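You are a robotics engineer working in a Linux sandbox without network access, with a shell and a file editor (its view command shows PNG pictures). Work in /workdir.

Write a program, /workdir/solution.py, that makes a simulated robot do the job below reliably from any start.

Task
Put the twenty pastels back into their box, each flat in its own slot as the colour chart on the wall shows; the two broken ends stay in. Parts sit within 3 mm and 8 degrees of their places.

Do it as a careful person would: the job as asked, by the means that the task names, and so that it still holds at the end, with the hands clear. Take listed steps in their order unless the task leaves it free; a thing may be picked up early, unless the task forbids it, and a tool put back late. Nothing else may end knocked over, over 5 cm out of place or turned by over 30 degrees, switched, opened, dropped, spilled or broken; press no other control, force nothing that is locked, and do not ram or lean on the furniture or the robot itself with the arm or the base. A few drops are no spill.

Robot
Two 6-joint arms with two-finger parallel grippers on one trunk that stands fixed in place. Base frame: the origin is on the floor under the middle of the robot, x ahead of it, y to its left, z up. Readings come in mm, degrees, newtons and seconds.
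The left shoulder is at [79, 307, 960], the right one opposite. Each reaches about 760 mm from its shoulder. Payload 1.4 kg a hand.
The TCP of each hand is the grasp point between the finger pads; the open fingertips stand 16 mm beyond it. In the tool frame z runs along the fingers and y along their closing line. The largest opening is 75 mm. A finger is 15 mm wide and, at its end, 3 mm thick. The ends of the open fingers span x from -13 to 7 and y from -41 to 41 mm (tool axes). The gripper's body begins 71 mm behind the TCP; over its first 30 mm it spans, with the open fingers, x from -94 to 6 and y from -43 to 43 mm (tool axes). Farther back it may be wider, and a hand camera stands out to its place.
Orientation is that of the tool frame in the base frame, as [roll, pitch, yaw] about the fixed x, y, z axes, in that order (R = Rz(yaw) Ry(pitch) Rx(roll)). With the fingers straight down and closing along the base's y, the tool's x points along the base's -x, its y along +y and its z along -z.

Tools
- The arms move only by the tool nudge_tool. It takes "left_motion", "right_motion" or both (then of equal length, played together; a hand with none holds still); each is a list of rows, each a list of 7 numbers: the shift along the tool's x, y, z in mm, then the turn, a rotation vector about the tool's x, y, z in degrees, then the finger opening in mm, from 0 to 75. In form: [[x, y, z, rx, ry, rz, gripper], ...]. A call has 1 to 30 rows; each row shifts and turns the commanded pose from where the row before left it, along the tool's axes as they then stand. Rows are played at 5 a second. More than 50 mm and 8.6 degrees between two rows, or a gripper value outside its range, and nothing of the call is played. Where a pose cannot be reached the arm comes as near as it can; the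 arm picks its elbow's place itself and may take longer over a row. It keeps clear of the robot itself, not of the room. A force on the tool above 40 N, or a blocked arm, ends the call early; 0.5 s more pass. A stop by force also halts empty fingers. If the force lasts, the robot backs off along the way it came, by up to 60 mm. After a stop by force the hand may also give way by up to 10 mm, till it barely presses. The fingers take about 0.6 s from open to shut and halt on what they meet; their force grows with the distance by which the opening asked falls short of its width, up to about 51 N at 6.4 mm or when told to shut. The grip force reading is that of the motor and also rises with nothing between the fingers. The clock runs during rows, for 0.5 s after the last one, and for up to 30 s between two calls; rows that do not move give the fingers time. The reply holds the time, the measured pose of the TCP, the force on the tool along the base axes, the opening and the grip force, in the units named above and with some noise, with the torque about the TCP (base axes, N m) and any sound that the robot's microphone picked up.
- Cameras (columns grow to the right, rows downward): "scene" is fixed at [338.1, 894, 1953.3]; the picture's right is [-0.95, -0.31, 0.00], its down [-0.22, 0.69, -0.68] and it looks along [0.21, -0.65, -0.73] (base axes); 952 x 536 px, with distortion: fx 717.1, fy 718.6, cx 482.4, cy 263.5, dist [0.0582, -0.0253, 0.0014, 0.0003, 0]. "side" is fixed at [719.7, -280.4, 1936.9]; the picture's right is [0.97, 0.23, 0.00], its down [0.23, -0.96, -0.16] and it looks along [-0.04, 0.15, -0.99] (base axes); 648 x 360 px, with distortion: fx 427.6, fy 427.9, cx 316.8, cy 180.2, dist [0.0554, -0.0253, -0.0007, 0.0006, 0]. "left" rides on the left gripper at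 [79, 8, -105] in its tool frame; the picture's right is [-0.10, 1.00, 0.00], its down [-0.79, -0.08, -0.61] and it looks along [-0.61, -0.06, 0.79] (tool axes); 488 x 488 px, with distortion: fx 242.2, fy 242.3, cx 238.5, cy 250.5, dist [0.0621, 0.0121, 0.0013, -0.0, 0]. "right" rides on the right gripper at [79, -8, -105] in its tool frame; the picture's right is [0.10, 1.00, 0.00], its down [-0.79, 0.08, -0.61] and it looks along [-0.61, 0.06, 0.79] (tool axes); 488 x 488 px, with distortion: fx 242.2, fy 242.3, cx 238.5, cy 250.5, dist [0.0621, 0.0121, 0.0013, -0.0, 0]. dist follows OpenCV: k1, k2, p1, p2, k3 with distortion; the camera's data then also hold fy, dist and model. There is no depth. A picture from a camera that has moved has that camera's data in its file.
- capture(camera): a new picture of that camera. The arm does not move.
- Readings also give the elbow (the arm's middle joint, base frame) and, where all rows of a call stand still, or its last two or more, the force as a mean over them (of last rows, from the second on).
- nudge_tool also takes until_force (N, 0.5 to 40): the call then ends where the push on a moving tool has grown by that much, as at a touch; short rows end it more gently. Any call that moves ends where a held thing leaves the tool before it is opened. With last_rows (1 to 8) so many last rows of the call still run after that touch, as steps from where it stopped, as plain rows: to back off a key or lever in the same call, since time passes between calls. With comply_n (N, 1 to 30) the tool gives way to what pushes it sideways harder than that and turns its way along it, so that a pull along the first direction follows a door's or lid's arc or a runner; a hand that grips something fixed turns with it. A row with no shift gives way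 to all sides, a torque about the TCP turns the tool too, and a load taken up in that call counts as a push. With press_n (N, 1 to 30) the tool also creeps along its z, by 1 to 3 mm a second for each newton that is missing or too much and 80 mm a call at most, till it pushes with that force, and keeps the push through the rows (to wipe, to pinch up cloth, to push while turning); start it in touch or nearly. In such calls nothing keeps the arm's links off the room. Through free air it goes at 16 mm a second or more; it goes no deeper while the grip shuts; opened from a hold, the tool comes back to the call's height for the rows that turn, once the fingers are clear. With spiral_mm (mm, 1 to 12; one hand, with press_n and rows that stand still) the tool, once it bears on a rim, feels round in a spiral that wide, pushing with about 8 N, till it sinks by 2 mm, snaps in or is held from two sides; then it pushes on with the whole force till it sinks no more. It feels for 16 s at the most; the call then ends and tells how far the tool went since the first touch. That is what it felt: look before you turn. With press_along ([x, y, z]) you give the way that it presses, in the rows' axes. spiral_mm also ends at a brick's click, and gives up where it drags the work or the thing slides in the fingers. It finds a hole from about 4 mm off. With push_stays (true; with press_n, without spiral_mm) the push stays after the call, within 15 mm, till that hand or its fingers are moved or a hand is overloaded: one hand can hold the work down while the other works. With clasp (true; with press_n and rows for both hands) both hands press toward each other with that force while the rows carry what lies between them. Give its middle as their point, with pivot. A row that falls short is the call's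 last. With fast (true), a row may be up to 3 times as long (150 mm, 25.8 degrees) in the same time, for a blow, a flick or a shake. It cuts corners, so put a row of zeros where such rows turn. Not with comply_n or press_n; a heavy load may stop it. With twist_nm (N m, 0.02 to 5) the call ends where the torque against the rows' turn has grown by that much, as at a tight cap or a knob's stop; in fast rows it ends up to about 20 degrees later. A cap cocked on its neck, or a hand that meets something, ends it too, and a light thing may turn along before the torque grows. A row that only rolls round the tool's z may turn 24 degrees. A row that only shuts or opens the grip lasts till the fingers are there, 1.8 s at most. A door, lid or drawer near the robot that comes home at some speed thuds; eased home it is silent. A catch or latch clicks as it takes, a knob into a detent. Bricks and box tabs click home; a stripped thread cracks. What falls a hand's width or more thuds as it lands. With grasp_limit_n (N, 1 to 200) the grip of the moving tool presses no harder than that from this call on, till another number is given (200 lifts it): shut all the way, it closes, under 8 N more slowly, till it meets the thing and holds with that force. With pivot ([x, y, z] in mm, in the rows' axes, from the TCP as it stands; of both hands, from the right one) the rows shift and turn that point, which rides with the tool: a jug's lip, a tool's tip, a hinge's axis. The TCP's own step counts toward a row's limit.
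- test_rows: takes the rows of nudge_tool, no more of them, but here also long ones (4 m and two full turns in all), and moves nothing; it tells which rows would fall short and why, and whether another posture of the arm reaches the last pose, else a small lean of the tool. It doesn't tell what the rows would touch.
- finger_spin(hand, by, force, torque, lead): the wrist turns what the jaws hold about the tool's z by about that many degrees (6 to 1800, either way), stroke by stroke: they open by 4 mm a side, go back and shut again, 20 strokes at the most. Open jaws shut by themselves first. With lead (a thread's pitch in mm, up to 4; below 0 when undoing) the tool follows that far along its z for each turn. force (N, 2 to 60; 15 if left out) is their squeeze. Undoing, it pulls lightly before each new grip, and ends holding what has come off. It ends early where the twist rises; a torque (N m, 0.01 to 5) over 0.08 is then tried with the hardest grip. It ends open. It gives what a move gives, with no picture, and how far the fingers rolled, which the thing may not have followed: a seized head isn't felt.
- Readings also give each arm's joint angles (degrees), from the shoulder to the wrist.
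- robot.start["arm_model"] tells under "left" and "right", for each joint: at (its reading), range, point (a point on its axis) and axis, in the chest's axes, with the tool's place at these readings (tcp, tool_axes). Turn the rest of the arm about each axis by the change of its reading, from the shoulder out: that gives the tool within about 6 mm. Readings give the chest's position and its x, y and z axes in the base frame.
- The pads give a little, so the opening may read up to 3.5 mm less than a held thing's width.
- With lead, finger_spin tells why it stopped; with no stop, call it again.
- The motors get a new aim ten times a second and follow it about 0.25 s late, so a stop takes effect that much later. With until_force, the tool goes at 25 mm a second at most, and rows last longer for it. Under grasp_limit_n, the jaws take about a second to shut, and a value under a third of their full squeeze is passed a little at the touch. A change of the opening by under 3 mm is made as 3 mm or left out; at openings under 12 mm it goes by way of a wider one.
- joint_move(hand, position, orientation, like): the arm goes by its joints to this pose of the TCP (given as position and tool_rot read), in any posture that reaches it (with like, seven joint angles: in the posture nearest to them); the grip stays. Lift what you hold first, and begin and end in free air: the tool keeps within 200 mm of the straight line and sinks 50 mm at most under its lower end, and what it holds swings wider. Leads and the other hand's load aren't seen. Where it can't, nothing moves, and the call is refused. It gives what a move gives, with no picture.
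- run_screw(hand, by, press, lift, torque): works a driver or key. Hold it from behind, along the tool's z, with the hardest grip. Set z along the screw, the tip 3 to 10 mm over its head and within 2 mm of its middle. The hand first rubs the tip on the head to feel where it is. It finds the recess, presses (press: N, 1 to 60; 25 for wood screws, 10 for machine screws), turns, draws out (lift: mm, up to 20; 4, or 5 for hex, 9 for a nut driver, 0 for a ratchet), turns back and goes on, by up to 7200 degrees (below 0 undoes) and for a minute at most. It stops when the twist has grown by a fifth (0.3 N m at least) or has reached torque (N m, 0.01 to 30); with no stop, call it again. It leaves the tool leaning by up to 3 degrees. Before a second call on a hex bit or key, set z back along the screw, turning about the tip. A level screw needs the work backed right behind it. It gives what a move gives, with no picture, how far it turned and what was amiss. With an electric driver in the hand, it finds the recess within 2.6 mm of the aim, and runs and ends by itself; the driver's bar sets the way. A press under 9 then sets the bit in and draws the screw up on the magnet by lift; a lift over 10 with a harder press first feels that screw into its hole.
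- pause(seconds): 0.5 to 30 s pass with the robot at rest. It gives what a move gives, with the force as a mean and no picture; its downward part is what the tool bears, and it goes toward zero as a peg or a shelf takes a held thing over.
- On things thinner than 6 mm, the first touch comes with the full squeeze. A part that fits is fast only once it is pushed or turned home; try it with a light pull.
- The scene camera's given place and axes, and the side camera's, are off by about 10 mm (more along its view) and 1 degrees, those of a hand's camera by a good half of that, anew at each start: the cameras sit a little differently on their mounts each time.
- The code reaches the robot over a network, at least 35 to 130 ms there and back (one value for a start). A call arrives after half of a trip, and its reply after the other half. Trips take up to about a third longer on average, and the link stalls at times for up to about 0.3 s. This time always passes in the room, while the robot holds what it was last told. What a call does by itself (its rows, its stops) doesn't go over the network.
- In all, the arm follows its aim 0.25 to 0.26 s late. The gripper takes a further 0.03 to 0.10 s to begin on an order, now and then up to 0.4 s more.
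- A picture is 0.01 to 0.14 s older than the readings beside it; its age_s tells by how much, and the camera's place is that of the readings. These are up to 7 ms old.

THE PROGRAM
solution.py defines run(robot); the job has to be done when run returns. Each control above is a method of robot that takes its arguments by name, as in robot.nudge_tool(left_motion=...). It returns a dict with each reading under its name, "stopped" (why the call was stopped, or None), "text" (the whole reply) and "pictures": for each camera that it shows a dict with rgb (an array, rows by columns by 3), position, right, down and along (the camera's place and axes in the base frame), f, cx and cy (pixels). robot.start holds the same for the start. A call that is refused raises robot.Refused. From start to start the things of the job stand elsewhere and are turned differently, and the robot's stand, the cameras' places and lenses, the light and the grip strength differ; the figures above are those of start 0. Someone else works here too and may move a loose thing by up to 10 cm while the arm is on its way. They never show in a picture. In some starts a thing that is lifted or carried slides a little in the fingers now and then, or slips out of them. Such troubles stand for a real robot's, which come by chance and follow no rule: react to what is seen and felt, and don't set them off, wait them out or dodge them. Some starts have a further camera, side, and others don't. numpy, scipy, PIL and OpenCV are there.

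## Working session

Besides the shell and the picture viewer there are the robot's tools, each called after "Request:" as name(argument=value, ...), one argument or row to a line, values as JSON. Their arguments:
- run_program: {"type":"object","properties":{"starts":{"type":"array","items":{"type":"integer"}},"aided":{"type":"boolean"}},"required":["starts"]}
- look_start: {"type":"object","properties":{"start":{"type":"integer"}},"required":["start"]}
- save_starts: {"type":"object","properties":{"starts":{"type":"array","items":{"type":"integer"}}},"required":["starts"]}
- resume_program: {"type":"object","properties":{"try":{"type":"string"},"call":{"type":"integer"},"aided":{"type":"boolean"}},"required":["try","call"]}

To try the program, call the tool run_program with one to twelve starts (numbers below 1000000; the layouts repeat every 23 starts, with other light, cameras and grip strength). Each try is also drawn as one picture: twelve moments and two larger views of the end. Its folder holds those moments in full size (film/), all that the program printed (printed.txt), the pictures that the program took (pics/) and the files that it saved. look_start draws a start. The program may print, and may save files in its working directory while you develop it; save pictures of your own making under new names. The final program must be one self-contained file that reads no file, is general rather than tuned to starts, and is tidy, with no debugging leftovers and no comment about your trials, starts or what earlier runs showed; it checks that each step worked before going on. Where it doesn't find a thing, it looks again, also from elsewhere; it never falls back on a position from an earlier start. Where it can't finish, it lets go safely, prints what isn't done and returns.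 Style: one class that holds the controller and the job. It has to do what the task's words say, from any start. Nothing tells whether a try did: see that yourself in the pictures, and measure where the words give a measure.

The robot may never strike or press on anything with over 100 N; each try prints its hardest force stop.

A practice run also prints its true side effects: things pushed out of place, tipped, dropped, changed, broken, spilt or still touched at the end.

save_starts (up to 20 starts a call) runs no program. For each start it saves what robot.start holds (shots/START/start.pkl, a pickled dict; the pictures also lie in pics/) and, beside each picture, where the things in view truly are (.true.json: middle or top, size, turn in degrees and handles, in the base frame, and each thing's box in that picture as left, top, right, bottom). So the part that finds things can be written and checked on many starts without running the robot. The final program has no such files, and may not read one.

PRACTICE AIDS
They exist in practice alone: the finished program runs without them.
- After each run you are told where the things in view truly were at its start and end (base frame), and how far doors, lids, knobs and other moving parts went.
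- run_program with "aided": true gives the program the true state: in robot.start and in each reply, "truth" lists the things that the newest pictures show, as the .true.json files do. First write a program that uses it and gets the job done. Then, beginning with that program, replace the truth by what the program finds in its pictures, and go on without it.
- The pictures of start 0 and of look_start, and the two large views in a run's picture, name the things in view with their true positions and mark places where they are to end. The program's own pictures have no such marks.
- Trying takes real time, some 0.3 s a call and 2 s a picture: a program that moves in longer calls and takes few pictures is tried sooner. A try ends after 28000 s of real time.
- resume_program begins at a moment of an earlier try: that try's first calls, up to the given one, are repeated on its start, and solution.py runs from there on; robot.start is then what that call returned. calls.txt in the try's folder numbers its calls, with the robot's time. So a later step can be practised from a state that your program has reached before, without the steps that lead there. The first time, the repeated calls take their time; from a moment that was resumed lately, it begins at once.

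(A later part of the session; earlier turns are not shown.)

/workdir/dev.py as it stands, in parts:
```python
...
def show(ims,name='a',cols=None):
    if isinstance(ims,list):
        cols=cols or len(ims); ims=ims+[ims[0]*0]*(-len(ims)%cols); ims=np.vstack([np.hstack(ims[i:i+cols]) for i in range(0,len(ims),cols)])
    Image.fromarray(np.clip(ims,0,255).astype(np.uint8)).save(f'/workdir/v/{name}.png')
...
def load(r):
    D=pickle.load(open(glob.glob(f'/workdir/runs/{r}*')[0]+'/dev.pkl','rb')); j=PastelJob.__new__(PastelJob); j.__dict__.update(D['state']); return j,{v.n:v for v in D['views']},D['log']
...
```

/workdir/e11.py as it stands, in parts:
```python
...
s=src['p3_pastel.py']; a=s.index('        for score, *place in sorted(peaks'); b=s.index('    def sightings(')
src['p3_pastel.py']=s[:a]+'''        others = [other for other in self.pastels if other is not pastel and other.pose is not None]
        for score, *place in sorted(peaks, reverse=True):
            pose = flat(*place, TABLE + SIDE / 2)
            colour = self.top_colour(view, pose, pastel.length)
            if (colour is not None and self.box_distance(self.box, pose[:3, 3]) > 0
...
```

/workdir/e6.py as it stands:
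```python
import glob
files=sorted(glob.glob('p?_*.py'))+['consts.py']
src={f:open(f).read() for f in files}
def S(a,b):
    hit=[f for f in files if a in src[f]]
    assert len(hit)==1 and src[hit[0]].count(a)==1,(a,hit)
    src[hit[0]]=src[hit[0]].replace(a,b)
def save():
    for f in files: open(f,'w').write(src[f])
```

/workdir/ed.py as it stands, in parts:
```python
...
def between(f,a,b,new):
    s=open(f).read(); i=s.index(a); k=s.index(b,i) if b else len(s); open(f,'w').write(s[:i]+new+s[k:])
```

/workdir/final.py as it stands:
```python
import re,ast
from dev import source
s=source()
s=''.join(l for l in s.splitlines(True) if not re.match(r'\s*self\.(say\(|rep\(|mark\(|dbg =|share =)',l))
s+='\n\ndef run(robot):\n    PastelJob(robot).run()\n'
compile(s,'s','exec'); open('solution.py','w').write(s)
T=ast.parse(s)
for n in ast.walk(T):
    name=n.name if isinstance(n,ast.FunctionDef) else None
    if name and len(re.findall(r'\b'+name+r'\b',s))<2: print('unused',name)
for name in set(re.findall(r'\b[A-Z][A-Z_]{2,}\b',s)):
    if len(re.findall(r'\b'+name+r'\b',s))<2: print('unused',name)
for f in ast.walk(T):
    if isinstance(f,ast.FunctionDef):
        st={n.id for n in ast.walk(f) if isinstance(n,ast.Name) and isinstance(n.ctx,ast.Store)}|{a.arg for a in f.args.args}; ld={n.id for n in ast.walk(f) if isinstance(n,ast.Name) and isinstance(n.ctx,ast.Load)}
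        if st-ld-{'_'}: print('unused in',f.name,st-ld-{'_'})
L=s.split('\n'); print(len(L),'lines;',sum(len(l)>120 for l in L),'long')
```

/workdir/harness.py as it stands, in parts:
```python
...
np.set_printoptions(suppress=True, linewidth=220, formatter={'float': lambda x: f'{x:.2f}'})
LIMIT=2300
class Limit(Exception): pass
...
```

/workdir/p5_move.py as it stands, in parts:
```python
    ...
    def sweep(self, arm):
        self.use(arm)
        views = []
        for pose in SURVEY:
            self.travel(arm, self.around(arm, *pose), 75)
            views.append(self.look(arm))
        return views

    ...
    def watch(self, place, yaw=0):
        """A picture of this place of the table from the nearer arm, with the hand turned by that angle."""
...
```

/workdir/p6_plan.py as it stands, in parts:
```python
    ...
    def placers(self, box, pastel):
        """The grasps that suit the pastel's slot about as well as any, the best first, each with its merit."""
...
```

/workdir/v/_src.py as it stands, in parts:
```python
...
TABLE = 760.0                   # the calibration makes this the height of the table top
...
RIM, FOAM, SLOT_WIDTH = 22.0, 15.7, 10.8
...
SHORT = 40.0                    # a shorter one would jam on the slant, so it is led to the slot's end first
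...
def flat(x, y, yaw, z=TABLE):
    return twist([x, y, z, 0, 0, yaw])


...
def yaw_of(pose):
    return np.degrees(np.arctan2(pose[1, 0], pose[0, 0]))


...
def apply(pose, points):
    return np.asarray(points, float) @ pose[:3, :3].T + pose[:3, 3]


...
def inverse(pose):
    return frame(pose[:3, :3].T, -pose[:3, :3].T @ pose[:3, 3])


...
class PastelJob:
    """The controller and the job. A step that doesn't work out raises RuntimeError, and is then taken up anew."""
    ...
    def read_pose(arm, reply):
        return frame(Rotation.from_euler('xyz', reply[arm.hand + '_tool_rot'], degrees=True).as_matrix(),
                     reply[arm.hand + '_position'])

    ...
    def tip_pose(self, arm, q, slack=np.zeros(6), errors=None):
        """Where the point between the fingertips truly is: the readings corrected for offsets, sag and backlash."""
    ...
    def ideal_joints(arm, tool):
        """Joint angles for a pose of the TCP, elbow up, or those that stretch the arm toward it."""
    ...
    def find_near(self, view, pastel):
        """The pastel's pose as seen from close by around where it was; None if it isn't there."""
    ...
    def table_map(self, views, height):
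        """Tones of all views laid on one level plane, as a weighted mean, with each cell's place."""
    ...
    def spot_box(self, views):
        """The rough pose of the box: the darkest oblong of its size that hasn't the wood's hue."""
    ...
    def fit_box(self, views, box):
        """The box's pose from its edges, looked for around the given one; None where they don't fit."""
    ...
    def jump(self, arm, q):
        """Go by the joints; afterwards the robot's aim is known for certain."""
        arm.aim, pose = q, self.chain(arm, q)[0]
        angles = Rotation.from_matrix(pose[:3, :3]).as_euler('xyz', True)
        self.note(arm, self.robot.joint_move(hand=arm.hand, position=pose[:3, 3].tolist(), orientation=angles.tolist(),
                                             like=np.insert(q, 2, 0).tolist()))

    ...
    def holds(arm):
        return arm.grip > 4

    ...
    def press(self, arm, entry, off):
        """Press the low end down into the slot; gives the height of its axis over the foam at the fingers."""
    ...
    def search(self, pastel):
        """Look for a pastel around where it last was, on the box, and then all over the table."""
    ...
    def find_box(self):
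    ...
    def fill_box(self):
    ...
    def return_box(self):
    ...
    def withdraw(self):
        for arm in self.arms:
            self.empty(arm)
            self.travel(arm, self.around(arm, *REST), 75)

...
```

```bash
cd /workdir; cat > t159.py <<'E'
import glob,re,collections
W=collections.Counter()
for f in sorted(glob.glob('runs/0[3-5]*/printed.txt')):
    if f<'runs/037': continue
    cur=None; out=[]
    for l in open(f):
        m=re.search(r'\] grip ([\d.]+) ([\d.]+) ([\d.]+)',l)
        if m and float(m[3])>4: W[(round(float(m[1])),round(float(m[2])-float(m[1])))]+=1
        m=re.search(r'INSERT (.*?) (left|right) (\S+) (\S+)',l)
        if m: cur=m[1]; out+=[f'\n   {cur} {m[2][0]}{m[3]}'] if cur in('white','ochre') else []
        if cur in('white','ochre'):
            m=re.search(r'pressed (\S+)',l)
            if m: out.append('p'+m[1])
            m=re.search(r'dip off \[(.*?)\]',l)
            if m: last=m[1]
            m=re.search(r'press off \[(.*?)\] mid (\S+) rot \[(\S+)',l)
            if m: out.append(f'dip[{last}] press[{m[1]}] rot {m[3]}')
            m=re.search(r'STATE \w+ (\w+)',l)
            if m: out.append(m[1])
            m=re.search(r'PAT \w+ (\S+) (\S+)',l)
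            if m: out.append(f'pat{m[1]}/{m[2]}')
    if out: print(f[5:17],' '.join(out))
print(sorted(W.items()))
E
python3 t159.py | cut -c1-200; sed -n 56,75p p6_plan.py; sed -n 64,98p p5_move.py
```

```text
037_start129 
   ochre r-8 dip[0.09 -0.19 -1.99] press[-0.85 -4.06 -8.89] rot 0.08 p-1.69 flat pat15.10/0 flat
037_start130 
   white r0 
   ochre r0 dip[0.13 -0.31 -1.62] press[-2.29 -1.74 -9.83] rot 0.42 p-2.56 flat pat15.50/0 flat 
   white r0 
   white r-8 
   white r-15 
   white r-8 dip[-0.14 0.42 -2.53] press[-1.04 -0.61 -4.93] rot 2.27 p2.72 raised pat11.82/0 flat
037_start131 
   ochre r0 dip[-0.31 -0.65 -4.65] press[-1.70 -4.99 -7.57] rot -0.15 p-0.42 flat pat15.80/0 flat 
   white r0 dip[0.09 1.22 -2.56] press[0.78 0.10 -5.05] rot 0.36 p2.20 raised pat19.09/0 raised pat18.36/3 raised pat18.82/6 raised 
   white r0 dip[-0.42 0.10 -2.74] press[-0.30 -1.12 -5.59] rot 0.62 p1.72 empty pat19.18/0 raised pat18.85/3 raised pat18.74/6 raised 
   white r0 dip[-0.27 -0.58 -5.64] press[-0.60 -2.28 -6.35] rot 0.44 p0.93 flat pat15.87/0 flat flat pat14.15/0 flat
037_start132 
   white l28 dip[-0.22 -0.18 -3.99] press[-1.58 -4.22 -8.05] rot 0.47 p-0.77 flat pat19.78/0 flat pat17.76/3 flat flat pat15.38/0 flat 
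   ochre r0 dip[0.11 -1.02 -4.87] press[0.50 -3.21 -9.45] rot 0.31 p-2.20 flat pat15.29/0 flat
037_start133 
   white r28 dip[-0.03 1.09 -6.98] press[-0.34 -4.36 -8.95] rot 0.67 p-1.63 flat pat15.27/0 flat 
   ochre r0 dip[-0.49 0.93 -2.76] press[0.57 -0.15 -7.41] rot 0.74 p-0.08 raised pat15.20/0 flat
043_start129 
   ochre r0 dip[0.05 -1.20 -3.38] press[-0.77 -7.02 -9.37] rot 0.07 p-2.17 flat 
   white r28 dip[0.32 0.14 -3.48] press[-0.77 -5.32 -6.09] rot 1.25 p1.35 dip[0.37 0.68 -4.99] press[-1.98 -4.91 -6.01] rot 0.79 p1.33 raised pat21.48/0 raised pat20.53/3 raised pat19.72/6 raised 
   white r0 dip[0.50 0.76 -3.88] press[-0.07 -2.66 -4.84] rot 1.34 p2.62 dip[0.33 0.68 -2.98] press[0.59 -4.03 -4.95] rot 1.11 p2.46 dip[-0.41 -0.06 -4.11] press[-0.29 -3.06 -5.00] rot 0.93 p2.37 
   white r0 dip[0.46 -1.04 -3.89] press[0.43 -5.11 -6.84] rot 0.29 p0.41 raised pat20.63/0 raised pat21.41/3 raised pat19.76/6 raised 
   white r0 dip[-0.09 -0.36 -3.15] press[0.03 -4.86 -6.42] rot 1.03 p0.97 raised pat21.28/0 raised pat20.15/3 raised pat19.40/6 raised 
   white r0 dip[0.33 0.20 -3.68] press[0.09 -4.89 -6.60] rot 1.20 p0.83 raised pat14.94/0 flat flat pat14.48/0 flat
043_start130 
   white r-8 
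   ochre r0 dip[0.40 -2.87 -3.65] press[-0.59 -3.70 -7.63] rot 1.26 p-0.19 raised pat13.66/0 raised pat13.19/3 raised pat15.81/6 raised 
   white r0 dip[-0.15 2.49 -4.85] press[-1.98 -2.64 -5.93] rot 2.49 p1.77
043_start134 
   white r0 dip[0.41 -0.59 -3.72] press[0.35 -9.47 -7.24] rot 0.18 p-0.02 flat 
   ochre r0 dip[0.47 0.91 -3.95] press[0.55 -8.09 -8.64] rot -0.11 p-1.48 flat
043_start135 
   white r-15 
   ochre r-8 dip[0.15 -0.84 -4.18] press[0.69 -8.32 -9.22] rot 0.28 p-1.98 flat 
   white r-15 dip[0.32 -0.18 -3.82] press[2.42 -6.21 -5.85] rot 1.19 p1.58 dip[-0.02 -0.32 -4.91] press[1.04 -6.35 -7.56] rot 1.15 p-0.15 raised pat11.88/0 raised pat19.55/3 raised pat19.42/6 raised 
   white r-15 
   white r-8
043_start136 
   ochre r0 dip[0.44 -0.21 -4.56] press[-0.40 -8.88 -9.24] rot 0.06 p-2.05 flat 
   white r8 dip[0.12 1.44 -4.59] press[-1.12 -5.29 -7.50] rot 0.52 p-0.21 flat
046_start137 
   white l-22 dip[-0.45 -0.24 -4.76] press[-1.10 -11.05 -4.95] rot -5.06 p1.15 flat 
   ochre l28 dip[0.43 0.04 -5.17] press[-0.97 -7.24 -9.69] rot -4.33 p-3.43 flat
046_start138 
   white r-15 dip[0.40 -0.86 -3.27] press[6.36 -15.67 -1.70] rot -5.64 p4.28 dip[0.33 -2.09 -5.41] press[2.92 -18.80 -5.89] rot -5.81 p0.05 flat 
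   ochre r-8 dip[0.33 -0.51 -6.07] press[0.79 -15.22 -8.68] rot -5.60 p-2.70 flat
046_start139 
   white r-8 dip[-0.33 0.59 -4.22] press[0.76 -15.18 -3.99] rot -5.38 p2.04 dip[-0.21 -0.23 -5.02] press[0.86 -16.23 -5.24] rot -5.73 p0.72 flat 
   ochre r22 dip[0.37 0.41 -2.77] press[-0.21 -14.24 -6.64] rot -4.93 p-0.52 flat
046_start140 
   white r-8 dip[0.00 -0.09 -5.04] press[0.36 -14.90 -6.53] rot -5.62 p-0.55 flat 
   ochre r0 dip[0.29 -0.47 -5.08] press[1.58 -14.13 -7.28] rot -5.56 p-1.29 flat
046_start141 
   ochre r0 dip[0.41 1.39 -3.25] press[-0.71 -14.32 -7.12] rot -5.37 p-1.08 flat 
   white r0 dip[0.37 -0.39 -5.17] press[0.14 -13.69 -5.18] rot -5.15 p0.90 flat
050_start142 
   white r-15 dip[-0.30 -0.82 -4.49] press[0.84 -15.88 -6.34] rot -5.85 p-0.41 flat 
   ochre r0 dip[0.42 0.01 -5.01] press[-2.69 -13.75 -9.90] rot -6.16 p-4.05 flat
050_start143 
   ochre r28 dip[0.55 0.33 -2.91] press[-0.17 -17.44 -10.06] rot -6.27 p-4.22 flat 
   white r-15 dip[-0.11 -0.09 -5.08] press[2.74 -13.87 -1.97] rot -5.33 p4.07 dip[-0.24 0.16 -4.99] press[2.49 -16.22 -5.21] rot -5.66 p0.76 flat
050_start144 
   white r-8 dip[0.44 -0.02 -5.17] press[-0.58 -13.77 -6.68] rot -5.89 p-0.76 flat 
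   ochre r-8 dip[0.48 0.45 -3.40] press[-1.10 -16.75 -8.17] rot -5.72 p-2.21 flat
050_start145 
   ochre r0 dip[0.31 -1.60 -4.72] press[-1.85 -13.78 -6.38] rot -5.79 p-0.44 flat 
   white r0 dip[0.10 0.27 -3.81] press[-2.53 -16.56 -6.79] rot -6.03 p-0.90 flat
050_start146 
   white r-8 dip[-0.62 0.07 -3.61] press[1.95 -11.89 -1.22] rot -5.62 p4.76 dip[0.35 -0.22 -5.32] press[3.89 -14.67 -1.60] rot -5.68 p4.36 dip[0.36 -1.33 -5.34] press[1.64 -12.64 -5.83] rot -5.66 p0.1
   ochre r-8 dip[0.30 -0.03 -2.90] press[-1.57 -13.53 -7.61] rot -5.65 p-1.64 flat
057_start147 
   white r-15 dip[0.51 0.05 -3.63] press[0.19 -13.60 -5.04] rot -4.85 p1.10 slanting pat14.28/0 slanting pat18.91/3 slanting pat20.45/6 slanting
[((8, 0), 1), ((8, 1), 659), ((8, 2), 34), ((12, 0), 1), ((12, 1), 6), ((12, 6), 1)]
    def make_entry(pastel, grasp):
        """The pose in the box in which the end that the fingers are near, tilted down, is about to enter its slot."""
        outward = np.sign(pastel.slot[1])
        back = (pastel.slot_length - pastel.size) / 2 + 1.5 if pastel.worn else BACK
        point = np.r_[pastel.slot + (0, outward * (pastel.slot_length / 2 - back)), FOAM]
        pose = (twist([*point, -outward * TILT, 0, 0])
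                @ flat(0, -outward * pastel.size / 2, 90 * outward * np.sign(grasp.shift), SIDE / 2))
        return Record(point=point, outward=outward, short=pastel.size < SHORT, pose=pose)

    def entry_merit(self, box, pastel, grasp):
        """How well a grasp suits the pastel's slot, a bent arm being the steadier; below zero it is out of reach."""
        centre = flat(0, 0, 0, TABLE + SIDE / 2)
        tip = (box @ self.make_entry(pastel, grasp).pose @ inverse(centre)
               @ self.grasp_pose(centre, make_grasp(grasp.arm, 0, grasp.lean, 0, grasp.shift)))
        ease = min(self.ease(grasp.arm, raised(tip, rise)) for rise in (16, -10))
        if ease <= 0:
            return ease
        return min(ease, 5) + 0.5 * min(self.nearest_joints(grasp.arm, tip)[2], 68) - 0.12 * abs(grasp.lean)

    @staticmethod
    def settle(self, arm, tip, free=True, heading=(0, 0, -1)):
        """Go the last bit to a pose: each joint takes a run-up and is aimed beyond by what friction keeps back."""
        change = self.nearest_joints(arm, tip) - arm.q
        short = np.abs(change) < 1
        way = np.sign(np.where(short, 0.05 + heading @ self.jacobian(*self.chain(arm, arm.q))[:3], change))
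        q = self.nearest_joints(arm, tip, -0.8 * way)
        start = np.where(short, q - way, arm.q)
        back = [start - way * arm.lag * short] * 2
        parts = np.minimum(np.linspace(0, 1, 6)[:, None] * (2.5, 1, 1, 1, 2.5, 2.5), 1)
        self.play(arm, back + list(start + parts * (q - start) + way * arm.lag) + [q + way * arm.lag])
        if free:
            arm.lag = np.clip(arm.lag + 0.2 * np.clip((q - arm.q) * way, -0.6, 0.6), 0.5 * LAG, 1.7 * LAG)

    def push(self, arm, tips, force=0.0):
        """Lead the hand through these poses, with the joints' friction made up for; at the last it presses down."""
        aims, last, way = [], arm.q, np.zeros(6)
        for tip in tips:
            q = self.nearest_joints(arm, tip, arm.slack)
            way, last = np.clip(way + (q - last) / 0.2, -1, 1), q
            aims.append(q + arm.lag * way)
        end, points, axes = self.chain(arm, last)
        down = -self.jacobian(end @ frame(position=(0, 0, TIP)), points, axes)[2]
        self.play(arm, aims + [aims[-1] + part * np.degrees(force * down) / STIFFNESS for part in (0.5, 1)])

    def rise(self, arm, height, opening=None):
        q = self.nearest_joints(arm, raised(arm.tip, height - height_of(arm.tip)))
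        lag = arm.lag * np.clip((q - arm.q) / 0.5, -1, 1)
        self.play(arm, [aim + lag for aim in self.way(arm, arm.q, q, 1.5) + [q]], opening)

    def fingers(self, arm, *openings):
        """Let the arm rest where it is, and then move the fingers through these openings."""
        if np.abs(arm.aim - arm.q).max() > 0.15:
            self.play(arm, [arm.q] * 2)
        self.play(arm, [arm.aim] * len(openings), openings)
```

```bash
cd /workdir; sed -n 26,55p p6_plan.py; sed -n 88,101p p6_plan.py; sed -n 123,184p p6_plan.py; cat > t160.py <<'E'
from dev import *
D=pickle.load(open('runs/057_start147/dev.pkl','rb')); print([n for n in D['marks'] if n<400]); j=PastelJob.__new__(PastelJob); j.__dict__.update(pickle.loads(D['marks'][322])); V={v.n:v for v in D['views']}
v=V[325]; p=j.pastels[10]; j.box=j.fit_box([v],j.box); s=j.find_near(v,p); print('seen',None if s is None else (apply(inverse(j.box),s[:3,3]),yaw_of(s)-yaw_of(j.box)))
a=j.arms[1]
for n,name,k,r in D['log']:
    if 326<=n<=338 and 'right_position' in r:
        q=j.ideal_joints(a,j.read_pose(a,r)); T=inverse(j.box)@j.tip_pose(a,q,v.slack); w=r['right_gripper_width']
        print(n,name,w,r['right_gripper_force'],apply(T,[(0,-w/2,0),(0,w/2,0)]).ravel(),r['right_wrist_force'],r.get('stopped'),r.get('heard'))
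print([ (g.arm.hand,g.lean,g.shift) for g in j.placers(j.box,p)][:20] if j.placers(j.box,p) and hasattr(j.placers(j.box,p)[0],'arm') else j.placers(j.box,p))
E
python3 t160.py | cut -c1-200
```

```text
    def loose_room(self, points, pastel, boxes):
        """How far points are from the other pastels on the table and from the box at these poses."""
        return np.min([self.box_distance(box, points) for box in boxes]
                      + [self.pastel_distance(other, points) for other in self.pastels
                         if other is not pastel and other.pose is not None and not other.home], 0)

    @staticmethod
    def grasp_pose(pose, grasp):
        height = TABLE + (BITE if height_of(pose) < SIDE else FOAM) + 6 * abs(np.sin(np.radians(grasp.lean)))
        place = pose @ flat(0, 0, grasp.yaw, 0) @ flat(grasp.shift, 0, 0, 0)
        return tool_pose((*place[:2, 3], height), yaw_of(place), grasp.lean, grasp.roll)

    def grasp_ease(self, pose, grasp):
        tip = self.grasp_pose(pose, grasp)
        ease = self.ease(grasp.arm, raised(tip, 25))
        return ease if ease < 0 else min(ease, self.ease(grasp.arm, tip))

    def grasp_opening(self, pastel, grasp):
        """The opening that leaves the fingers most room around the pastel, and that room."""
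        tip = self.grasp_pose(pastel.pose, grasp)
        width = pastel.length + 3 if grasp.yaw % 180 else SIDE
        if height_of(pastel.pose) > SIDE:
            return width + 11, -5.0 * bool(grasp.yaw % 180)
        options = []
        for play in (10, 8, 6, 4):
            points = apply(tip, [(x, side * (width / 2 + play + 4), 0) for x in (-12, 0, 10) for side in (-1, 1)])
            options.append((min(play, self.loose_room(points, pastel, [self.box]).min()), min(width + 2 * play, 75)))
        return max(options)[::-1]

    @staticmethod
        return max(options, key=lambda option: option[0])[1:]

    def placers(self, box, pastel):
        """The grasps that suit the pastel's slot about as well as any, the best first, each with its merit."""
        shift = pastel.size / 2 - HOLD - 3 * pastel.worn
        grasps = [make_grasp(arm, 0, lean, 0, side * shift) for arm, lean, side in product(self.arms, LEANS, (1, -1))]
        options = sorted(((self.entry_merit(box, pastel, grasp), grasp) for grasp in grasps),
                         key=lambda option: -option[0])
        least = min(options[0][0] - 3, 32) - 2 * max(pastel.tries - 2, 0)
        return [(merit, grasp) for merit, grasp in options if merit > max(least, 0)]

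    def best_merit(self, box, pastel):
        return max((merit for merit, _ in self.placers(box, pastel)), default=0)

    def plan_placing(self, pastel):
        """A grasp by which the pastel can go straight into its slot, or None."""
        options = []
        placers = self.placers(self.box, pastel) if height_of(pastel.pose) < SIDE else ()
        for (merit, placer), yaw in product(placers, (0, 180)):
            grasp = make_grasp(placer.arm, yaw, placer.lean, 0, placer.shift)
            ease = self.grasp_ease(pastel.pose, grasp)
            room = self.grasp_opening(pastel, grasp)[1] if ease > 2 * pastel.fumbles else 0
            if room > 1:
                score = merit + min(ease, 6) + min(room, 5) - 0.2 * abs(grasp.lean) + (grasp.arm is self.busy)
                options.append((score, grasp))
        return max(options, key=lambda option: option[0], default=(0, None))[1]

    def free_spots(self, pastel):
        """Poses on the table where the pastel would lie well clear of everything, the handiest first."""
        places = self.grid[::4, ::4].reshape(-1, 3)
        places, boxes, spots = places[(self.table_room(places) > 25) & (places[:, 0] < 700)], self.lane(), []
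        for yaw in range(0, 180, 30):
            points = places[:, None] + apply(flat(0, 0, yaw, 0), [(x, 0, 0) for x in (-25, -12, 0, 12, 25)])
            room = np.minimum(self.loose_room(points, pastel, boxes), self.table_room(points) - 10).min(1)
            cost = 0.2 * np.hypot(*(places - self.work[:3, 3])[:, :2].T) - 12 * np.minimum(room, 32)
            spots += [(cost[k], *places[k, :2], yaw) for k in np.nonzero(room > 22)[0]]
        return np.array(spots).reshape(-1, 4)

    def find_spot(self, spots, grasp, takers):
        """Among these spots, a pose in which the one grasp can lay a pastel and one of the others take it; or None."""
        far = [np.hypot(*(spots[:, 1:3] - each.arm.point[0, :2]).T) for each in (grasp, takers[0])]
        reach = [545 + 200 * np.sin(np.radians(max(abs(each.lean) for each in group))) for group in ([grasp], takers)]
        cost = spots[:, 0] + np.abs(np.max(far, 0) - 400) + 1e4 * ((far[0] > reach[0]) | (far[1] > reach[1]))
        level = make_grasp(grasp.arm, grasp.yaw, grasp.lean)
        for _, x, y, yaw in spots[np.argsort(cost)[:min((cost < 5e3).sum(), 200)]]:
            poses = [flat(x, y, yaw + half, TABLE + SIDE / 2) for half in (0, 180)]
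            spot = next((pose for pose in poses if self.grasp_ease(pose, level) > 2), None)
            if spot is not None and any(self.grasp_ease(pose, taker) > 3 for taker, pose in product(takers, poses)):
                return spot
        return None

    def plan_ferrying(self, pastel, anywhere):
        """A grasp, and a spot where it can lay the pastel for one that suits its slot, or else anywhere; or None."""
        grasps = []
        for arm, yaw, lean, roll in product(self.arms, (0, 180, 90, 270), (0, 14, 26, 38, -14, -26), (0, 10, -10)):
            grasp = make_grasp(arm, yaw, lean, roll)
            ease = self.grasp_ease(pastel.pose, grasp)
            if ease > 0:
                room = self.grasp_opening(pastel, grasp)[1]
                grasps.append((abs(lean) + 1.5 * abs(roll) + 20 * bool(yaw % 180) - 8 * min(room, 5)
                               - (2 + 3 * pastel.fumbles) * min(ease, 6), grasp))
        grasps = sorted(grasps, key=lambda option: option[0])[:6]
        placers, options = self.placers(self.work if self.staged is None else self.box, pastel), []
        for arm, (cost, grasp) in product(self.arms, grasps):
            own = [option for option in placers if option[1].arm is arm][:5]
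            if own:
                options.append((cost - 2 * own[0][0] + 6 * (arm is not grasp.arm), grasp,
                                [placer for _, placer in own]))
            if anywhere and arm is grasp.arm:
                options.append((cost + 100, grasp, [make_grasp(arm)]))
        spots = self.free_spots(pastel)
        for _, grasp, takers in sorted(options, key=lambda option: option[0]):
            spot = self.find_spot(spots, grasp, takers)
            if spot is not None:
                return grasp, spot
        return None
[236, 250, 322, 338, 359, 383, 394]
seen (array([ 87.46, -27.17,  21.16]), np.float64(88.82728429664255))
326 nudge_tool 20.5 0.0 [ 99.85 -26.52  51.54  79.73 -26.15  47.61] [-1.0, -0.5, -1.4] None None
327 nudge_tool 18.6 0.1 [ 98.93 -26.31  51.48  80.69 -25.98  47.88] [-3.6, -2.6, -1.9] None None
328 nudge_tool 20.7 0.1 [ 99.95 -26.00  51.96  79.65 -25.63  47.97] [-1.7, -2.6, -1.4] None None
329 nudge_tool 20.7 0.0 [ 93.56 -28.56  13.62  73.16 -28.10  10.15] [3.3, 1.6, 3.4] None None
330 nudge_tool 20.7 0.1 [ 94.09 -29.27  14.56  73.69 -28.78  11.05] [-1.1, -1.2, 1.3] None None
331 nudge_tool 17.7 27.3 [ 93.04 -29.24  14.83  75.60 -28.83  11.80] [-0.2, -0.7, -0.2] None None
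332 nudge_tool 17.5 26.1 [ 91.20 -32.63  47.14  73.93 -32.19  44.35] [0.6, 0.3, -4.2] None None
333 nudge_tool 17.5 26.0 [  7.36 -340.78  24.74  15.33 -325.21  24.26] [1.0, -0.8, 2.1] None None
334 joint_move 17.5 25.7 [ 10.20 -341.60  20.98  18.17 -326.03  20.56] [-0.8, 0.2, 1.5] None None
335 nudge_tool 17.5 25.8 [  9.36 -344.62  14.49  17.66 -329.21  14.19] [-1.1, -2.5, 11.8] None None
336 nudge_tool 17.5 25.6 [  9.49 -346.23  16.39  17.82 -330.84  16.07] [2.0, 0.1, 3.6] None None
337 nudge_tool 30.6 0.0 [  6.46 -351.72  16.65  21.02 -324.81  16.03] [2.1, -0.8, -0.4] None None
338 nudge_tool 30.6 0.1 [  3.68 -352.08  38.76  18.28 -325.20  38.04] [-0.6, 1.0, -4.0] None None
[(37.2, namespace(arm=namespace(hand='right', side=-1, at=array([ 27.63,   9.40,  95.65,  74.77,  89.24,  27.22]), limits=array([[-148.00, 173.00],
       [-88.00, 118.00],
       [  2.00, 175.00],
       [-88.00,  88.00],
       [  2.00, 178.00],
       [-118.00, 118.00]]), point=array([[ 60.04, -299.91, 918.90],
       [ 77.74, -290.62, 959.80],
       [115.95, -270.62, 1220.30],
       [339.37, -153.77, 1214.60],
       [374.57, -135.37, 1140.70],
       [339.47, -153.17, 1105.30]]), axis=array([[  0.00,   0.00,   1.00],
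       [ -0.46,   0.89,   0.00],
       [ -0.46,   0.89,   0.00],
       [ -0.46,   0.89,   0.00],
       [ -0.89,  -0.46,  -0.00],
       [ -0.00,   0.01,  -1.00]]), tool=array([[ -1.00,  -0.01,  -0.00, 295.07],
       [ -0.01,   1.00,   0.01, -151.76],
       [  0.00,   0.01,  -1.00, 974.50],
       [  0.00,   0.00,   0.00,   1.00]]), errors=array([  3.09,   3.42,  -0.36,  -0.01,  -1.40,  -0.23,   0.90,   0.62,   0.40,   1.27,  -0.29,   0.51,  -0.00,   0.75,   0.18,   0.08,   0.01,   0.06,
       [  1.00,   0.08,   0.06,  -7.59],
       [  0.00,  -0.61,   0.79, -104.74],
       [  0.00,   0.00,   0.00,   1.00]]), eye=array([[  0.10,  -0.79,  -0.61,  75.49],
       [  0.99,   0.08,   0.06, -11.21],
       [  0.00,  -0.61,   0.79, -113.84],
       [  0.00,   0.00,   0.00,   1.00]]), focal=array([242.20, 242.30]), centre=array([238.50, 250.50]), size=(488, 488), dist=array([  0.06,   0.01,   0.00,  -0.00,   0.00]), q=array([ 32.93,  64.55
       [ -0.01, 264.04],
       [244.97,  59.97],
       [  0.02, -74.02]]), signs=array([  1.00,   1.00,   1.00,   1.00,  -1.00,  -1.00]), width=0.0, grip=40.4, tip=array([[ -0.94,   0.01,   0.33, 527.45],
       [  0.01,   1.00,  -0.02, -13.25],
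       [ -0.33,  -0.01,  -0.94, 796.40],
       [  0.00,   0.00,   0.00,   1.00]])), yaw=0, lean=-15, roll=0, shift=4.0)), (36.36, namespace(arm=namespace(hand='right', side=-1, at=array([ 27.63,   9.40,  95.65,  74.77,  89.24,  27.22]), lim
       [-88.00, 118.00],
       [  2.00, 175.00],
       [-88.00,  88.00],
       [  2.00, 178.00],
       [-118.00, 118.00]]), point=array([[ 60.04, -299.91, 918.90],
       [ 77.74, -290.62, 959.80],
       [115.95, -270.62, 1220.30],
       [339.37, -153.77, 1214.60],
       [374.57, -135.37, 1140.70],
       [339.47, -153.17, 1105.30]]), axis=array([[  0.00,   0.00,   1.00],
       [ -0.46,   0.89,   0.00],
       [ -0.46,   0.89,   0.00],
       [ -0.46,   0.89,   0.00],
       [ -0.89,  -0.46,  -0.00],
       [ -0.00,   0.01,  -1.00]]), tool=array([[ -1.00,  -0.01,  -0.00, 295.07],
       [ -0.01,   1.00,   0.01, -151.76],
       [  0.00,   0.01,  -1.00, 974.50],
       [  0.00,   0.00,   0.00,   1.00]]), errors=array([  3.09,   3.42,  -0.36,  -0.01,  -1.40,  -0.23,   0.90,   0.62,   0.40,   1.27,  -0.29,   0.51,  -0.00,   0.75,   0.18,   0.08,   0.01,   0.06,
       [  1.00,   0.08,   0.06,  -7.59],
       [  0.00,  -0.61,   0.79, -104.74],
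       [  0.00,   0.00,   0.00,   1.00]]), eye=array([[  0.10,  -0.79,  -0.61,  75.49],
       [  0.99,   0.08,   0.06, -11.21],
       [  0.00,  -0.61,   0.79, -113.84],
       [  0.00,   0.00,   0.00,   1.00]]), focal=array([242.20, 242.30]), centre=array([238.50, 250.50]), size=(488, 488), dist=array([  0.06,   0.01,   0.00,  -0.00,   0.00]), q=array([ 32.93,  64.55
       [ -0.01, 264.04],
       [244.97,  59.97],
       [  0.02, -74.02]]), signs=array([  1.00,   1.00,   1.00,   1.00,  -1.00,  -1.00]), width=0.0, grip=40.4, tip=array([[ -0.94,   0.01,   0.33, 527.45],
       [  0.01,   1.00,  -0.02, -13.25],
       [ -0.33,  -0.01,  -0.94, 796.40],
       [  0.00,   0.00,   0.00,   1.00]])), yaw=0, lean=-22, roll=0, shift=4.0)), (np.float64(36.013214891694716), namespace(arm=namespace(hand='right', side=-1, at=array([ 27.63,   9.40,  95.65,  74.
       [-88.00, 118.00],
       [  2.00, 175.00],
       [-88.00,  88.00],
       [  2.00, 178.00],
       [-118.00, 118.00]]), point=array([[ 60.04, -299.91, 918.90],
       [ 77.74, -290.62, 959.80],
       [115.95, -270.62, 1220.30],
       [339.37, -153.77, 1214.60],
       [374.57, -135.37, 1140.70],
       [339.47, -153.17, 1105.30]]), axis=array([[  0.00,   0.00,   1.00],
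       [ -0.46,   0.89,   0.00],
       [ -0.46,   0.89,   0.00],
       [ -0.46,   0.89,   0.00],
       [ -0.89,  -0.46,  -0.00],
       [ -0.00,   0.01,  -1.00]]), tool=array([[ -1.00,  -0.01,  -0.00, 295.07],
       [ -0.01,   1.00,   0.01, -151.76],
       [  0.00,   0.01,  -1.00, 974.50],
       [  0.00,   0.00,   0.00,   1.00]]), errors=array([  3.09,   3.42,  -0.36,  -0.01,  -1.40,  -0.23,   0.90,   0.62,   0.40,   1.27,  -0.29,   0.51,  -0.00,   0.75,   0.18,   0.08,   0.01,   0.06,
       [  1.00,   0.08,   0.06,  -7.59],
       [  0.00,  -0.61,   0.79, -104.74],
       [  0.00,   0.00,   0.00,   1.00]]), eye=array([[  0.10,  -0.79,  -0.61,  75.49],
       [  0.99,   0.08,   0.06, -11.21],
       [  0.00,  -0.61,   0.79, -113.84],
       [  0.00,   0.00,   0.00,   1.00]]), focal=array([242.20, 242.30]), centre=array([238.50, 250.50]), size=(488, 488), dist=array([  0.06,   0.01,   0.00,  -0.00,   0.00]), q=array([ 32.93,  64.55
       [ -0.01, 264.04],
       [244.97,  59.97],
       [  0.02, -74.02]]), signs=array([  1.00,   1.00,   1.00,   1.00,  -1.00,  -1.00]), width=0.0, grip=40.4, tip=array([[ -0.94,   0.01,   0.33, 527.45],
       [  0.01,   1.00,  -0.02, -13.25],
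       [ -0.33,  -0.01,  -0.94, 796.40],
       [  0.00,   0.00,   0.00,   1.00]])), yaw=0, lean=-8, roll=0, shift=4.0)), (35.64, namespace(arm=namespace(hand='right', side=-1, at=array([ 27.63,   9.40,  95.65,  74.77,  89.24,  27.22]), limi
       [-88.00, 118.00],
       [  2.00, 175.00],
       [-88.00,  88.00],
       [  2.00, 178.00],
       [-118.00, 118.00]]), point=array([[ 60.04, -299.91, 918.90],
       [ 77.74, -290.62, 959.80],
       [115.95, -270.62, 1220.30],
       [339.37, -153.77, 1214.60],
       [374.57, -135.37, 1140.70],
       [339.47, -153.17, 1105.30]]), axis=array([[  0.00,   0.00,   1.00],
       [ -0.46,   0.89,   0.00],
       [ -0.46,   0.89,   0.00],
       [ -0.46,   0.89,   0.00],
       [ -0.89,  -0.46,  -0.00],
       [ -0.00,   0.01,  -1.00]]), tool=array([[ -1.00,  -0.01,  -0.00, 295.07],
       [ -0.01,   1.00,   0.01, -151.76],
       [  0.00,   0.01,  -1.00, 974.50],
       [  0.00,   0.00,   0.00,   1.00]]), errors=array([  3.09,   3.42,  -0.36,  -0.01,  -1.40,  -0.23,   0.90,   0.62,   0.40,   1.27,  -0.29,   0.51,  -0.00,   0.75,   0.18,   0.08,   0.01,   0.06,
       [  1.00,   0.08,   0.06,  -7.59],
       [  0.00,  -0.61,   0.79, -104.74],
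       [  0.00,   0.00,   0.00,   1.00]]), eye=array([[  0.10,  -0.79,  -0.61,  75.49],
       [  0.99,   0.08,   0.06, -11.21],
       [  0.00,  -0.61,   0.79, -113.84],
       [  0.00,   0.00,   0.00,   1.00]]), focal=array([242.20, 242.30]), centre=array([238.50, 250.50]), size=(488, 488), dist=array([  0.06,   0.01,   0.00,  -0.00,   0.00]), q=array([ 32.93,  64.55
       [ -0.01, 264.04],
       [244.97,  59.97],
       [  0.02, -74.02]]), signs=array([  1.00,   1.00,   1.00,   1.00,  -1.00,  -1.00]), width=0.0, grip=40.4, tip=array([[ -0.94,   0.01,   0.33, 527.45],
       [  0.01,   1.00,  -0.02, -13.25],
       [ -0.33,  -0.01,  -0.94, 796.40],
       [  0.00,   0.00,   0.00,   1.00]])), yaw=0, lean=28, roll=0, shift=-4.0)), (np.float64(33.80153564973768), namespace(arm=namespace(hand='right', side=-1, at=array([ 27.63,   9.40,  95.65,  74.7
       [-88.00, 118.00],
       [  2.00, 175.00],
       [-88.00,  88.00],
       [  2.00, 178.00],
       [-118.00, 118.00]]), point=array([[ 60.04, -299.91, 918.90],
       [ 77.74, -290.62, 959.80],
       [115.95, -270.62, 1220.30],
       [339.37, -153.77, 1214.60],
       [374.57, -135.37, 1140.70],
       [339.47, -153.17, 1105.30]]), axis=array([[  0.00,   0.00,   1.00],
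       [ -0.46,   0.89,   0.00],
       [ -0.46,   0.89,   0.00],
       [ -0.46,   0.89,   0.00],
       [ -0.89,  -0.46,  -0.00],
       [ -0.00,   0.01,  -1.00]]), tool=array([[ -1.00,  -0.01,  -0.00, 295.07],
       [ -0.01,   1.00,   0.01, -151.76],
       [  0.00,   0.01,  -1.00, 974.50],
       [  0.00,   0.00,   0.00,   1.00]]), errors=array([  3.09,   3.42,  -0.36,  -0.01,  -1.40,  -0.23,   0.90,   0.62,   0.40,   1.27,  -0.29,   0.51,  -0.00,   0.75,   0.18,   0.08,   0.01,   0.06,
       [  1.00,   0.08,   0.06,  -7.59],
       [  0.00,  -0.61,   0.79, -104.74],
       [  0.00,   0.00,   0.00,   1.00]]), eye=array([[  0.10,  -0.79,  -0.61,  75.49],
       [  0.99,   0.08,   0.06, -11.21],
       [  0.00,  -0.61,   0.79, -113.84],
       [  0.00,   0.00,   0.00,   1.00]]), focal=array([242.20, 242.30]), centre=array([238.50, 250.50]), size=(488, 488), dist=array([  0.06,   0.01,   0.00,  -0.00,   0.00]), q=array([ 32.93,  64.55
       [ -0.01, 264.04],
       [244.97,  59.97],
       [  0.02, -74.02]]), signs=array([  1.00,   1.00,   1.00,   1.00,  -1.00,  -1.00]), width=0.0, grip=40.4, tip=array([[ -0.94,   0.01,   0.33, 527.45],
       [  0.01,   1.00,  -0.02, -13.25],
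       [ -0.33,  -0.01,  -0.94, 796.40],
       [  0.00,   0.00,   0.00,   1.00]])), yaw=0, lean=22, roll=0, shift=-4.0))]
```

```bash
cd /workdir; grep -h -B1 "\] grip 1[0-9]" runs/0[345]*/printed.txt | grep settle | cut -d' ' -f3-6 | tr '\n' ' ' | cut -c1-900; echo; cat > t161.py <<'E'
from dev import *
D=pickle.load(open('runs/057_start147/dev.pkl','rb')); j=PastelJob.__new__(PastelJob); j.__dict__.update(pickle.loads(D['marks'][394])); V=[v for v in D['views'] if 383<v.n<=403]
print([v.n for v in V],j.box[:2,3],yaw_of(j.box))
for k in (1,2,3):
    b=j.spot_box(V[:k]); f=j.fit_box(V[:k],b); print(k,b[:2,3],yaw_of(b),j.share)
for yaw in (-40,-48,-56,-64):
    f=j.fit_box(V[:3],flat(*b[:2,3],yaw)); print(yaw,j.share,None if f is None else (f[:3,3],yaw_of(f)))
show([v.rgb[::2,::2] for v in V[:3]])
E
python3 t161.py
```

```text
settle [-0.26 -0.67 -1.23] settle [-1.85 1.23 -0.86] settle [-0.92 -0.67 -2.56] settle [0.19 1.07 1.75] settle [-2.34 -0.21 -0.20] settle [-1.69 -1.73 -0.29] settle [-1.80 -0.80 -0.01] settle [-1.30 -0.83 -1.02] settle [-1.11 -0.41 -0.10] settle [-0.11 0.78 -2.35] settle [0.09 -0.52 -1.71] settle [-0.72 0.17 -0.24] settle [-0.63 0.12 -0.52] settle [-0.94 -0.28 -0.82] settle [-1.16 0.57 -0.78] settle [0.09 -0.29 -0.56] settle [-2.08 0.51 -1.85] settle [-2.79 1.29 0.10] settle [1.59 1.64 2.92] settle [-0.62 0.04 -0.56] settle [-1.54 -1.21 0.50] settle [-0.62 -0.30 1.36] settle [0.53 -1.23 -0.39] settle [-1.26 1.57 -1.90] settle [-0.89 -1.32 -0.42] settle [-0.68 -0.48 -1.27] settle [0.75 0.96 -0.15] settle [-0.36 -1.14 -1.12] settle [-1.51 0.42 -1.73] settle [-1.06 -0.64 -0.28] settle [-0.95 1.30 0.76] settle [-1.85 -0.77 -3.26] 

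[388, 391, 394, 397, 400, 403] [440.56 -24.17] -1.834079483162181
1 [448.00 352.00] 40.0 0.0
2 [448.00 352.00] 40.0 0.0
3 [448.00 352.00] 40.0 0.0
-40 0.0 None
-48 0.0 None
-56 0.0 None
-64 0.0 None
```

```bash
cd /workdir; cat >> t161.py <<'E'
tones,seen,grid=j.table_map(V[:3],TABLE+FOAM)
like=(tones[...,2]<-0.7)&(tones[...,1]<-0.3)&(tones[...,1]>-1.4)
m=np.dstack([like*seen*255,seen*100,(np.abs(tones[...,:2])<(.2,.3)).all(2)*seen*200]).astype(np.uint8)
top=np.hstack([v.rgb[::2,::2] for v in V[:3]]); m=cv2.resize(m[::-1,::-1],(732,444),interpolation=0); show(np.vstack([top,m]))
E
python3 t161.py > /dev/null
```

```text
(no output)
```

View /workdir/v/a.png

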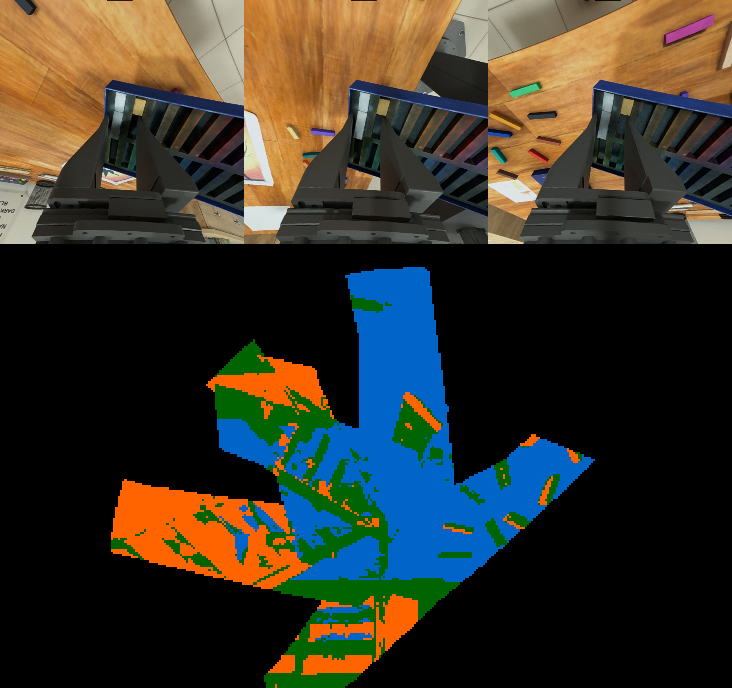

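```bash
cd /workdir; cat > e15.py <<'E'
from e6 import *
S('''        """Shut the fingers to these openings in turn, till they hold something."""''',
  '''        """Shut the fingers to these openings in turn, till they meet something; tells whether its width is right."""''')
S('''            if self.holds(arm):
                return True
''','''            if self.holds(arm):
                return arm.width < order + 3
''')
S('''            if ((abs(miss[2]) < 1.1 + 0.2 * attempt if on_table else miss[2] < 0.3 + 0.8 * attempt)
                    and np.hypot(*miss[:2]) < 3.5 + 0.5 * attempt):
                break
''','''            if on_table:
                astride = abs(miss[2]) < 1.1 + 0.2 * attempt
            else:
                # A finger that is too far aside sinks into the next slot, and would pinch the foam in between.
                astride = -2.7 < miss[2] < 0.3 + 0.8 * attempt and abs(miss @ goal[:3, 1]) < 2 + 0.3 * attempt
            if astride and np.hypot(*miss[:2]) < 3.5 + 0.5 * attempt:
                break
''')
S("            return width + 11, -5.0 * bool(grasp.yaw % 180)\n",
  "            return width + (9 if pastel.size < SHORT else 11), -5.0 * bool(grasp.yaw % 180 or grasp.roll)\n")
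S("np.array([0, 0, -4.0 - 0.5 * entry.short])","np.array([0, 0, -5.0 if entry.short else -4.0])")
S("(-3.0 if entry.short else -1.7)","(-4.1 if entry.short else -1.7)")
S('''            loose[0].tries += 1
            return self.find_box()
''','''            for pastel in loose:
                pastel.tries += 1
            return self.find_box()
''')
S('''        for yaw in (0, 60, -60):
            views.append(self.watch(self.box[:3, 3], yaw))
            box = self.fit_box(views, self.box)
''','''        for yaw in (0, 60, -60, None):
            if yaw is None:
                views = [view for arm in self.arms for view in self.sweep(arm)]
            else:
                views.append(self.watch(self.box[:3, 3], yaw))
            box = self.fit_box(views, self.box)
''')
S('''    def find_box(self):
''','''    def find_box(self):
        """Look for the box around where it was, and then all over the table."""
''')
save()
E
python3 e15.py; sed -n 106,127p p5_move.py; python3 final.py | tail -1
```

```text
    def look(self, arm):
        picture = self.robot.capture(camera=arm.hand)['pictures'][arm.hand]
        q = self.refine_joints(arm, arm.q, self.picture_pose(picture) @ inverse(arm.mount))
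        arm.q, arm.tip = q, self.tip_pose(arm, q, arm.slack)
        return Record(arm=arm, q=q, slack=arm.slack, rgb=np.asarray(picture['rgb']), tones=None, tip=arm.tip,
                      pose=self.camera_pose(arm, q, arm.slack), clear=self.clear_mask(arm, arm.width))

    def use(self, arm):
        """Get the other arm out of this one's way."""
        self.busy = arm
        for other in self.arms:
            if other is not arm and apart(other.tip, self.around(other, *REST)) > 40:
                self.travel(other, self.around(other, *REST))

    def sweep(self, arm):
        self.use(arm)
        views = []
        for pose in SURVEY:
            self.travel(arm, self.around(arm, *pose), 75)
            views.append(self.look(arm))
        return views

1739 lines; 1 long
```

```bash
cd /workdir; awk 'length>120' solution.py; cat x5.py mk.py
```

```text
        shift, limits = np.array([0, 0, -5.0 if entry.short else -4.0]), [1.2, 1.6, 2] if entry.short else [-0.8, 1.5, 2]

def experiment(j):
    for p,q in zip(j.pastels,PastelJob.fresh()): p.__dict__.update({**q.__dict__,'pose':p.pose,'home':p.home})
    j.busy,j.box_lost=j.arms[0],False
    for a in j.arms: a.lag=LAG; j.jump(a,a.q)
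    j.fill_box(); j.return_box(); j.withdraw()
PastelJob.fresh=staticmethod(lambda:[Record(index=k, name=name, colour=np.array(colour), length=length, worn=name == 'black',size=min(slot_length - 1.4, length + 5), slot=np.array([x, y]), slot_length=slot_length,pose=None, last=None, misses=[], home=False, tries=0) for k, (name, colour, length, x, y, slot_length) in enumerate(CHART)])
import sys,pickle,base64,zlib
from dev import source
s=source()+open('harness.py').read()+open(sys.argv[1]).read()
R=None
if len(sys.argv)>2:
    n=int(sys.argv[3]); R=(n,base64.b64encode(zlib.compress(pickle.load(open(sys.argv[2]+'/dev.pkl','rb'))['marks'][n])).decode())
s+=f'\nRESUME={R!r}\n'; compile(s,'s','exec'); open('solution.py','w').write(s)
```

```bash
cd /workdir; cat > e16.py <<'E'
from e6 import *
S("        shift, limits = np.array([0, 0, -5.0 if entry.short else -4.0]), [1.2, 1.6, 2] if entry.short else [-0.8, 1.5, 2]\n",
"""        shift = np.array([0, 0, -5.0 if entry.short else -4.0])
        limits = [1.2, 1.6, 2] if entry.short else [-0.8, 1.5, 2]
""")
save()
E
python3 e16.py; python3 final.py | tail -1; cat > x24.py <<'E'

def experiment(j):
    j.mishaps=(RuntimeError,ValueError,j.robot.Refused)
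    for a in j.arms: j.jump(a,a.q)
    j.fill_box(); j.return_box(); j.withdraw(); print('left',[p.name for p in j.pastels if not p.home])
E
sed -i 's/^LIMIT=2300/LIMIT=1900/' harness.py; python3 mk.py x24.py runs/057_start147 322; sed -n 320,324p runs/057_start147/calls.txt | cut -c1-100
```

```text
1740 lines; 0 long
320 555.0 s nudge_tool
321 557.4 s nudge_tool
322 557.5 s capture
323 561.3 s nudge_tool
324 562.1 s joint_move
```

Request:
resume_program(
  try="057_start147",
  call=322,
  aided=true,
)

```text
start 147: the program ran to its end; ended at 2462 s after 1187 calls; force stops 0; side effects: none; picture: runs/058_start147/film.png
truly, at the start (base frame, mm): black pastel middle [467.0, 229.0, 765.0], turned -158.0 degrees; dark grey pastel middle [453.0, -170.0, 765.0], turned -102.0 degrees; umber pastel middle [552.0, 43.0, 765.0], turned -4.0 degrees; navy blue pastel middle [467.0, 39.0, 765.0], turned -18.0 degrees; royal blue pastel middle [458.0, -84.0, 765.0], turned 135.0 degrees; sky blue pastel middle [400.0, -21.0, 765.0], turned -162.0 degrees; dark green pastel middle [533.0, 180.0, 765.0], turned 15.0 degrees; teal pastel middle [527.0, -343.0, 765.0], turned 160.0 degrees; light green pastel middle [525.0, -92.0, 765.0], turned -16.0 degrees; yellow pastel middle [604.0, 196.0, 765.0], turned 44.0 degrees; dark brown pastel middle [604.0, -388.0, 765.0], turned 25.0 degrees; sienna pastel middle [520.0, -200.0, 765.0], turned -126.0 degrees; violet pastel middle [511.0, 96.0, 765.0], turned -178.0 degrees; magenta pastel middle [398.0, 91.0, 765.0], turned 90.0 degrees; red pastel middle [560.0, -255.0, 765.0], turned -164.0 degrees; dark orange pastel middle [547.0, 237.0, 765.0], turned 118.0 degrees
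truly, at the end (base frame, mm): black pastel middle [639.0, -23.0, 771.0], turned 93.0 degrees; dark grey pastel middle [658.0, -20.0, 771.0], turned -87.0 degrees; umber pastel middle [677.0, -18.0, 771.0], turned -87.0 degrees; navy blue pastel middle [696.0, -18.0, 771.0], turned -87.0 degrees; royal blue pastel middle [716.0, -16.0, 771.0], turned 93.0 degrees; sky blue pastel middle [736.0, -15.0, 771.0], turned 93.0 degrees; dark green pastel middle [755.0, -14.0, 771.0], turned -87.0 degrees; teal pastel middle [774.0, -12.0, 771.0], turned 93.0 degrees; light green pastel middle [793.0, -11.0, 771.0], turned -87.0 degrees; yellow pastel middle [813.0, -9.0, 771.0], turned 93.0 degrees; dark brown pastel middle [640.0, -83.0, 771.0], turned 94.0 degrees; sienna pastel middle [660.0, -82.0, 771.0], turned -87.0 degrees; violet pastel middle [680.0, -82.0, 771.0], turned 93.0 degrees; magenta pastel middle [699.0, -80.0, 771.0], turned 93.0 degrees; red pastel middle [718.0, -78.0, 771.0], turned -87.0 degrees; dark orange pastel middle [738.0, -77.0, 771.0], turned 93.0 degrees
: 'flat', 'dark orange': 'flat', 'red': 'flat', 'magenta': 'flat', 'violet': 'flat'}
[1485 2424s] box [0.27 0.16] 0.34 0.10 0.95 drift [-16.10 -19.73] -7.36
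[1485 2424s] worn 0.90 1.00
[1485 2424s] REVIEW black {'dark grey': 'flat', 'black': 'flat', 'sienna': 'flat', 'dark brown': 'flat'}
[1489 2430s] box from home [-304.43 32.17 0.00] -7.61
[1493 2436s] confirm 0.95 [0.86 -0.18 0.56]
[1497 2449s] pushed right [-3.68 2.82 2.08]
[1505 2456s] box from home [-2.45 6.73 0.00] 0.12
left []
........................................................................................................................................................................................................
........................................................................................................................................................................................................
........................................................................................................................................................................................................
........................................................................................................................................................................................................
........................................................................................................................................................................................................
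........................................................................................................................................................................................................
........................................................................................................................................................................................................
........................................................................................................................................................................................................
........................................................................................................................................................................................................
........................................................................................................................................................................................................
```

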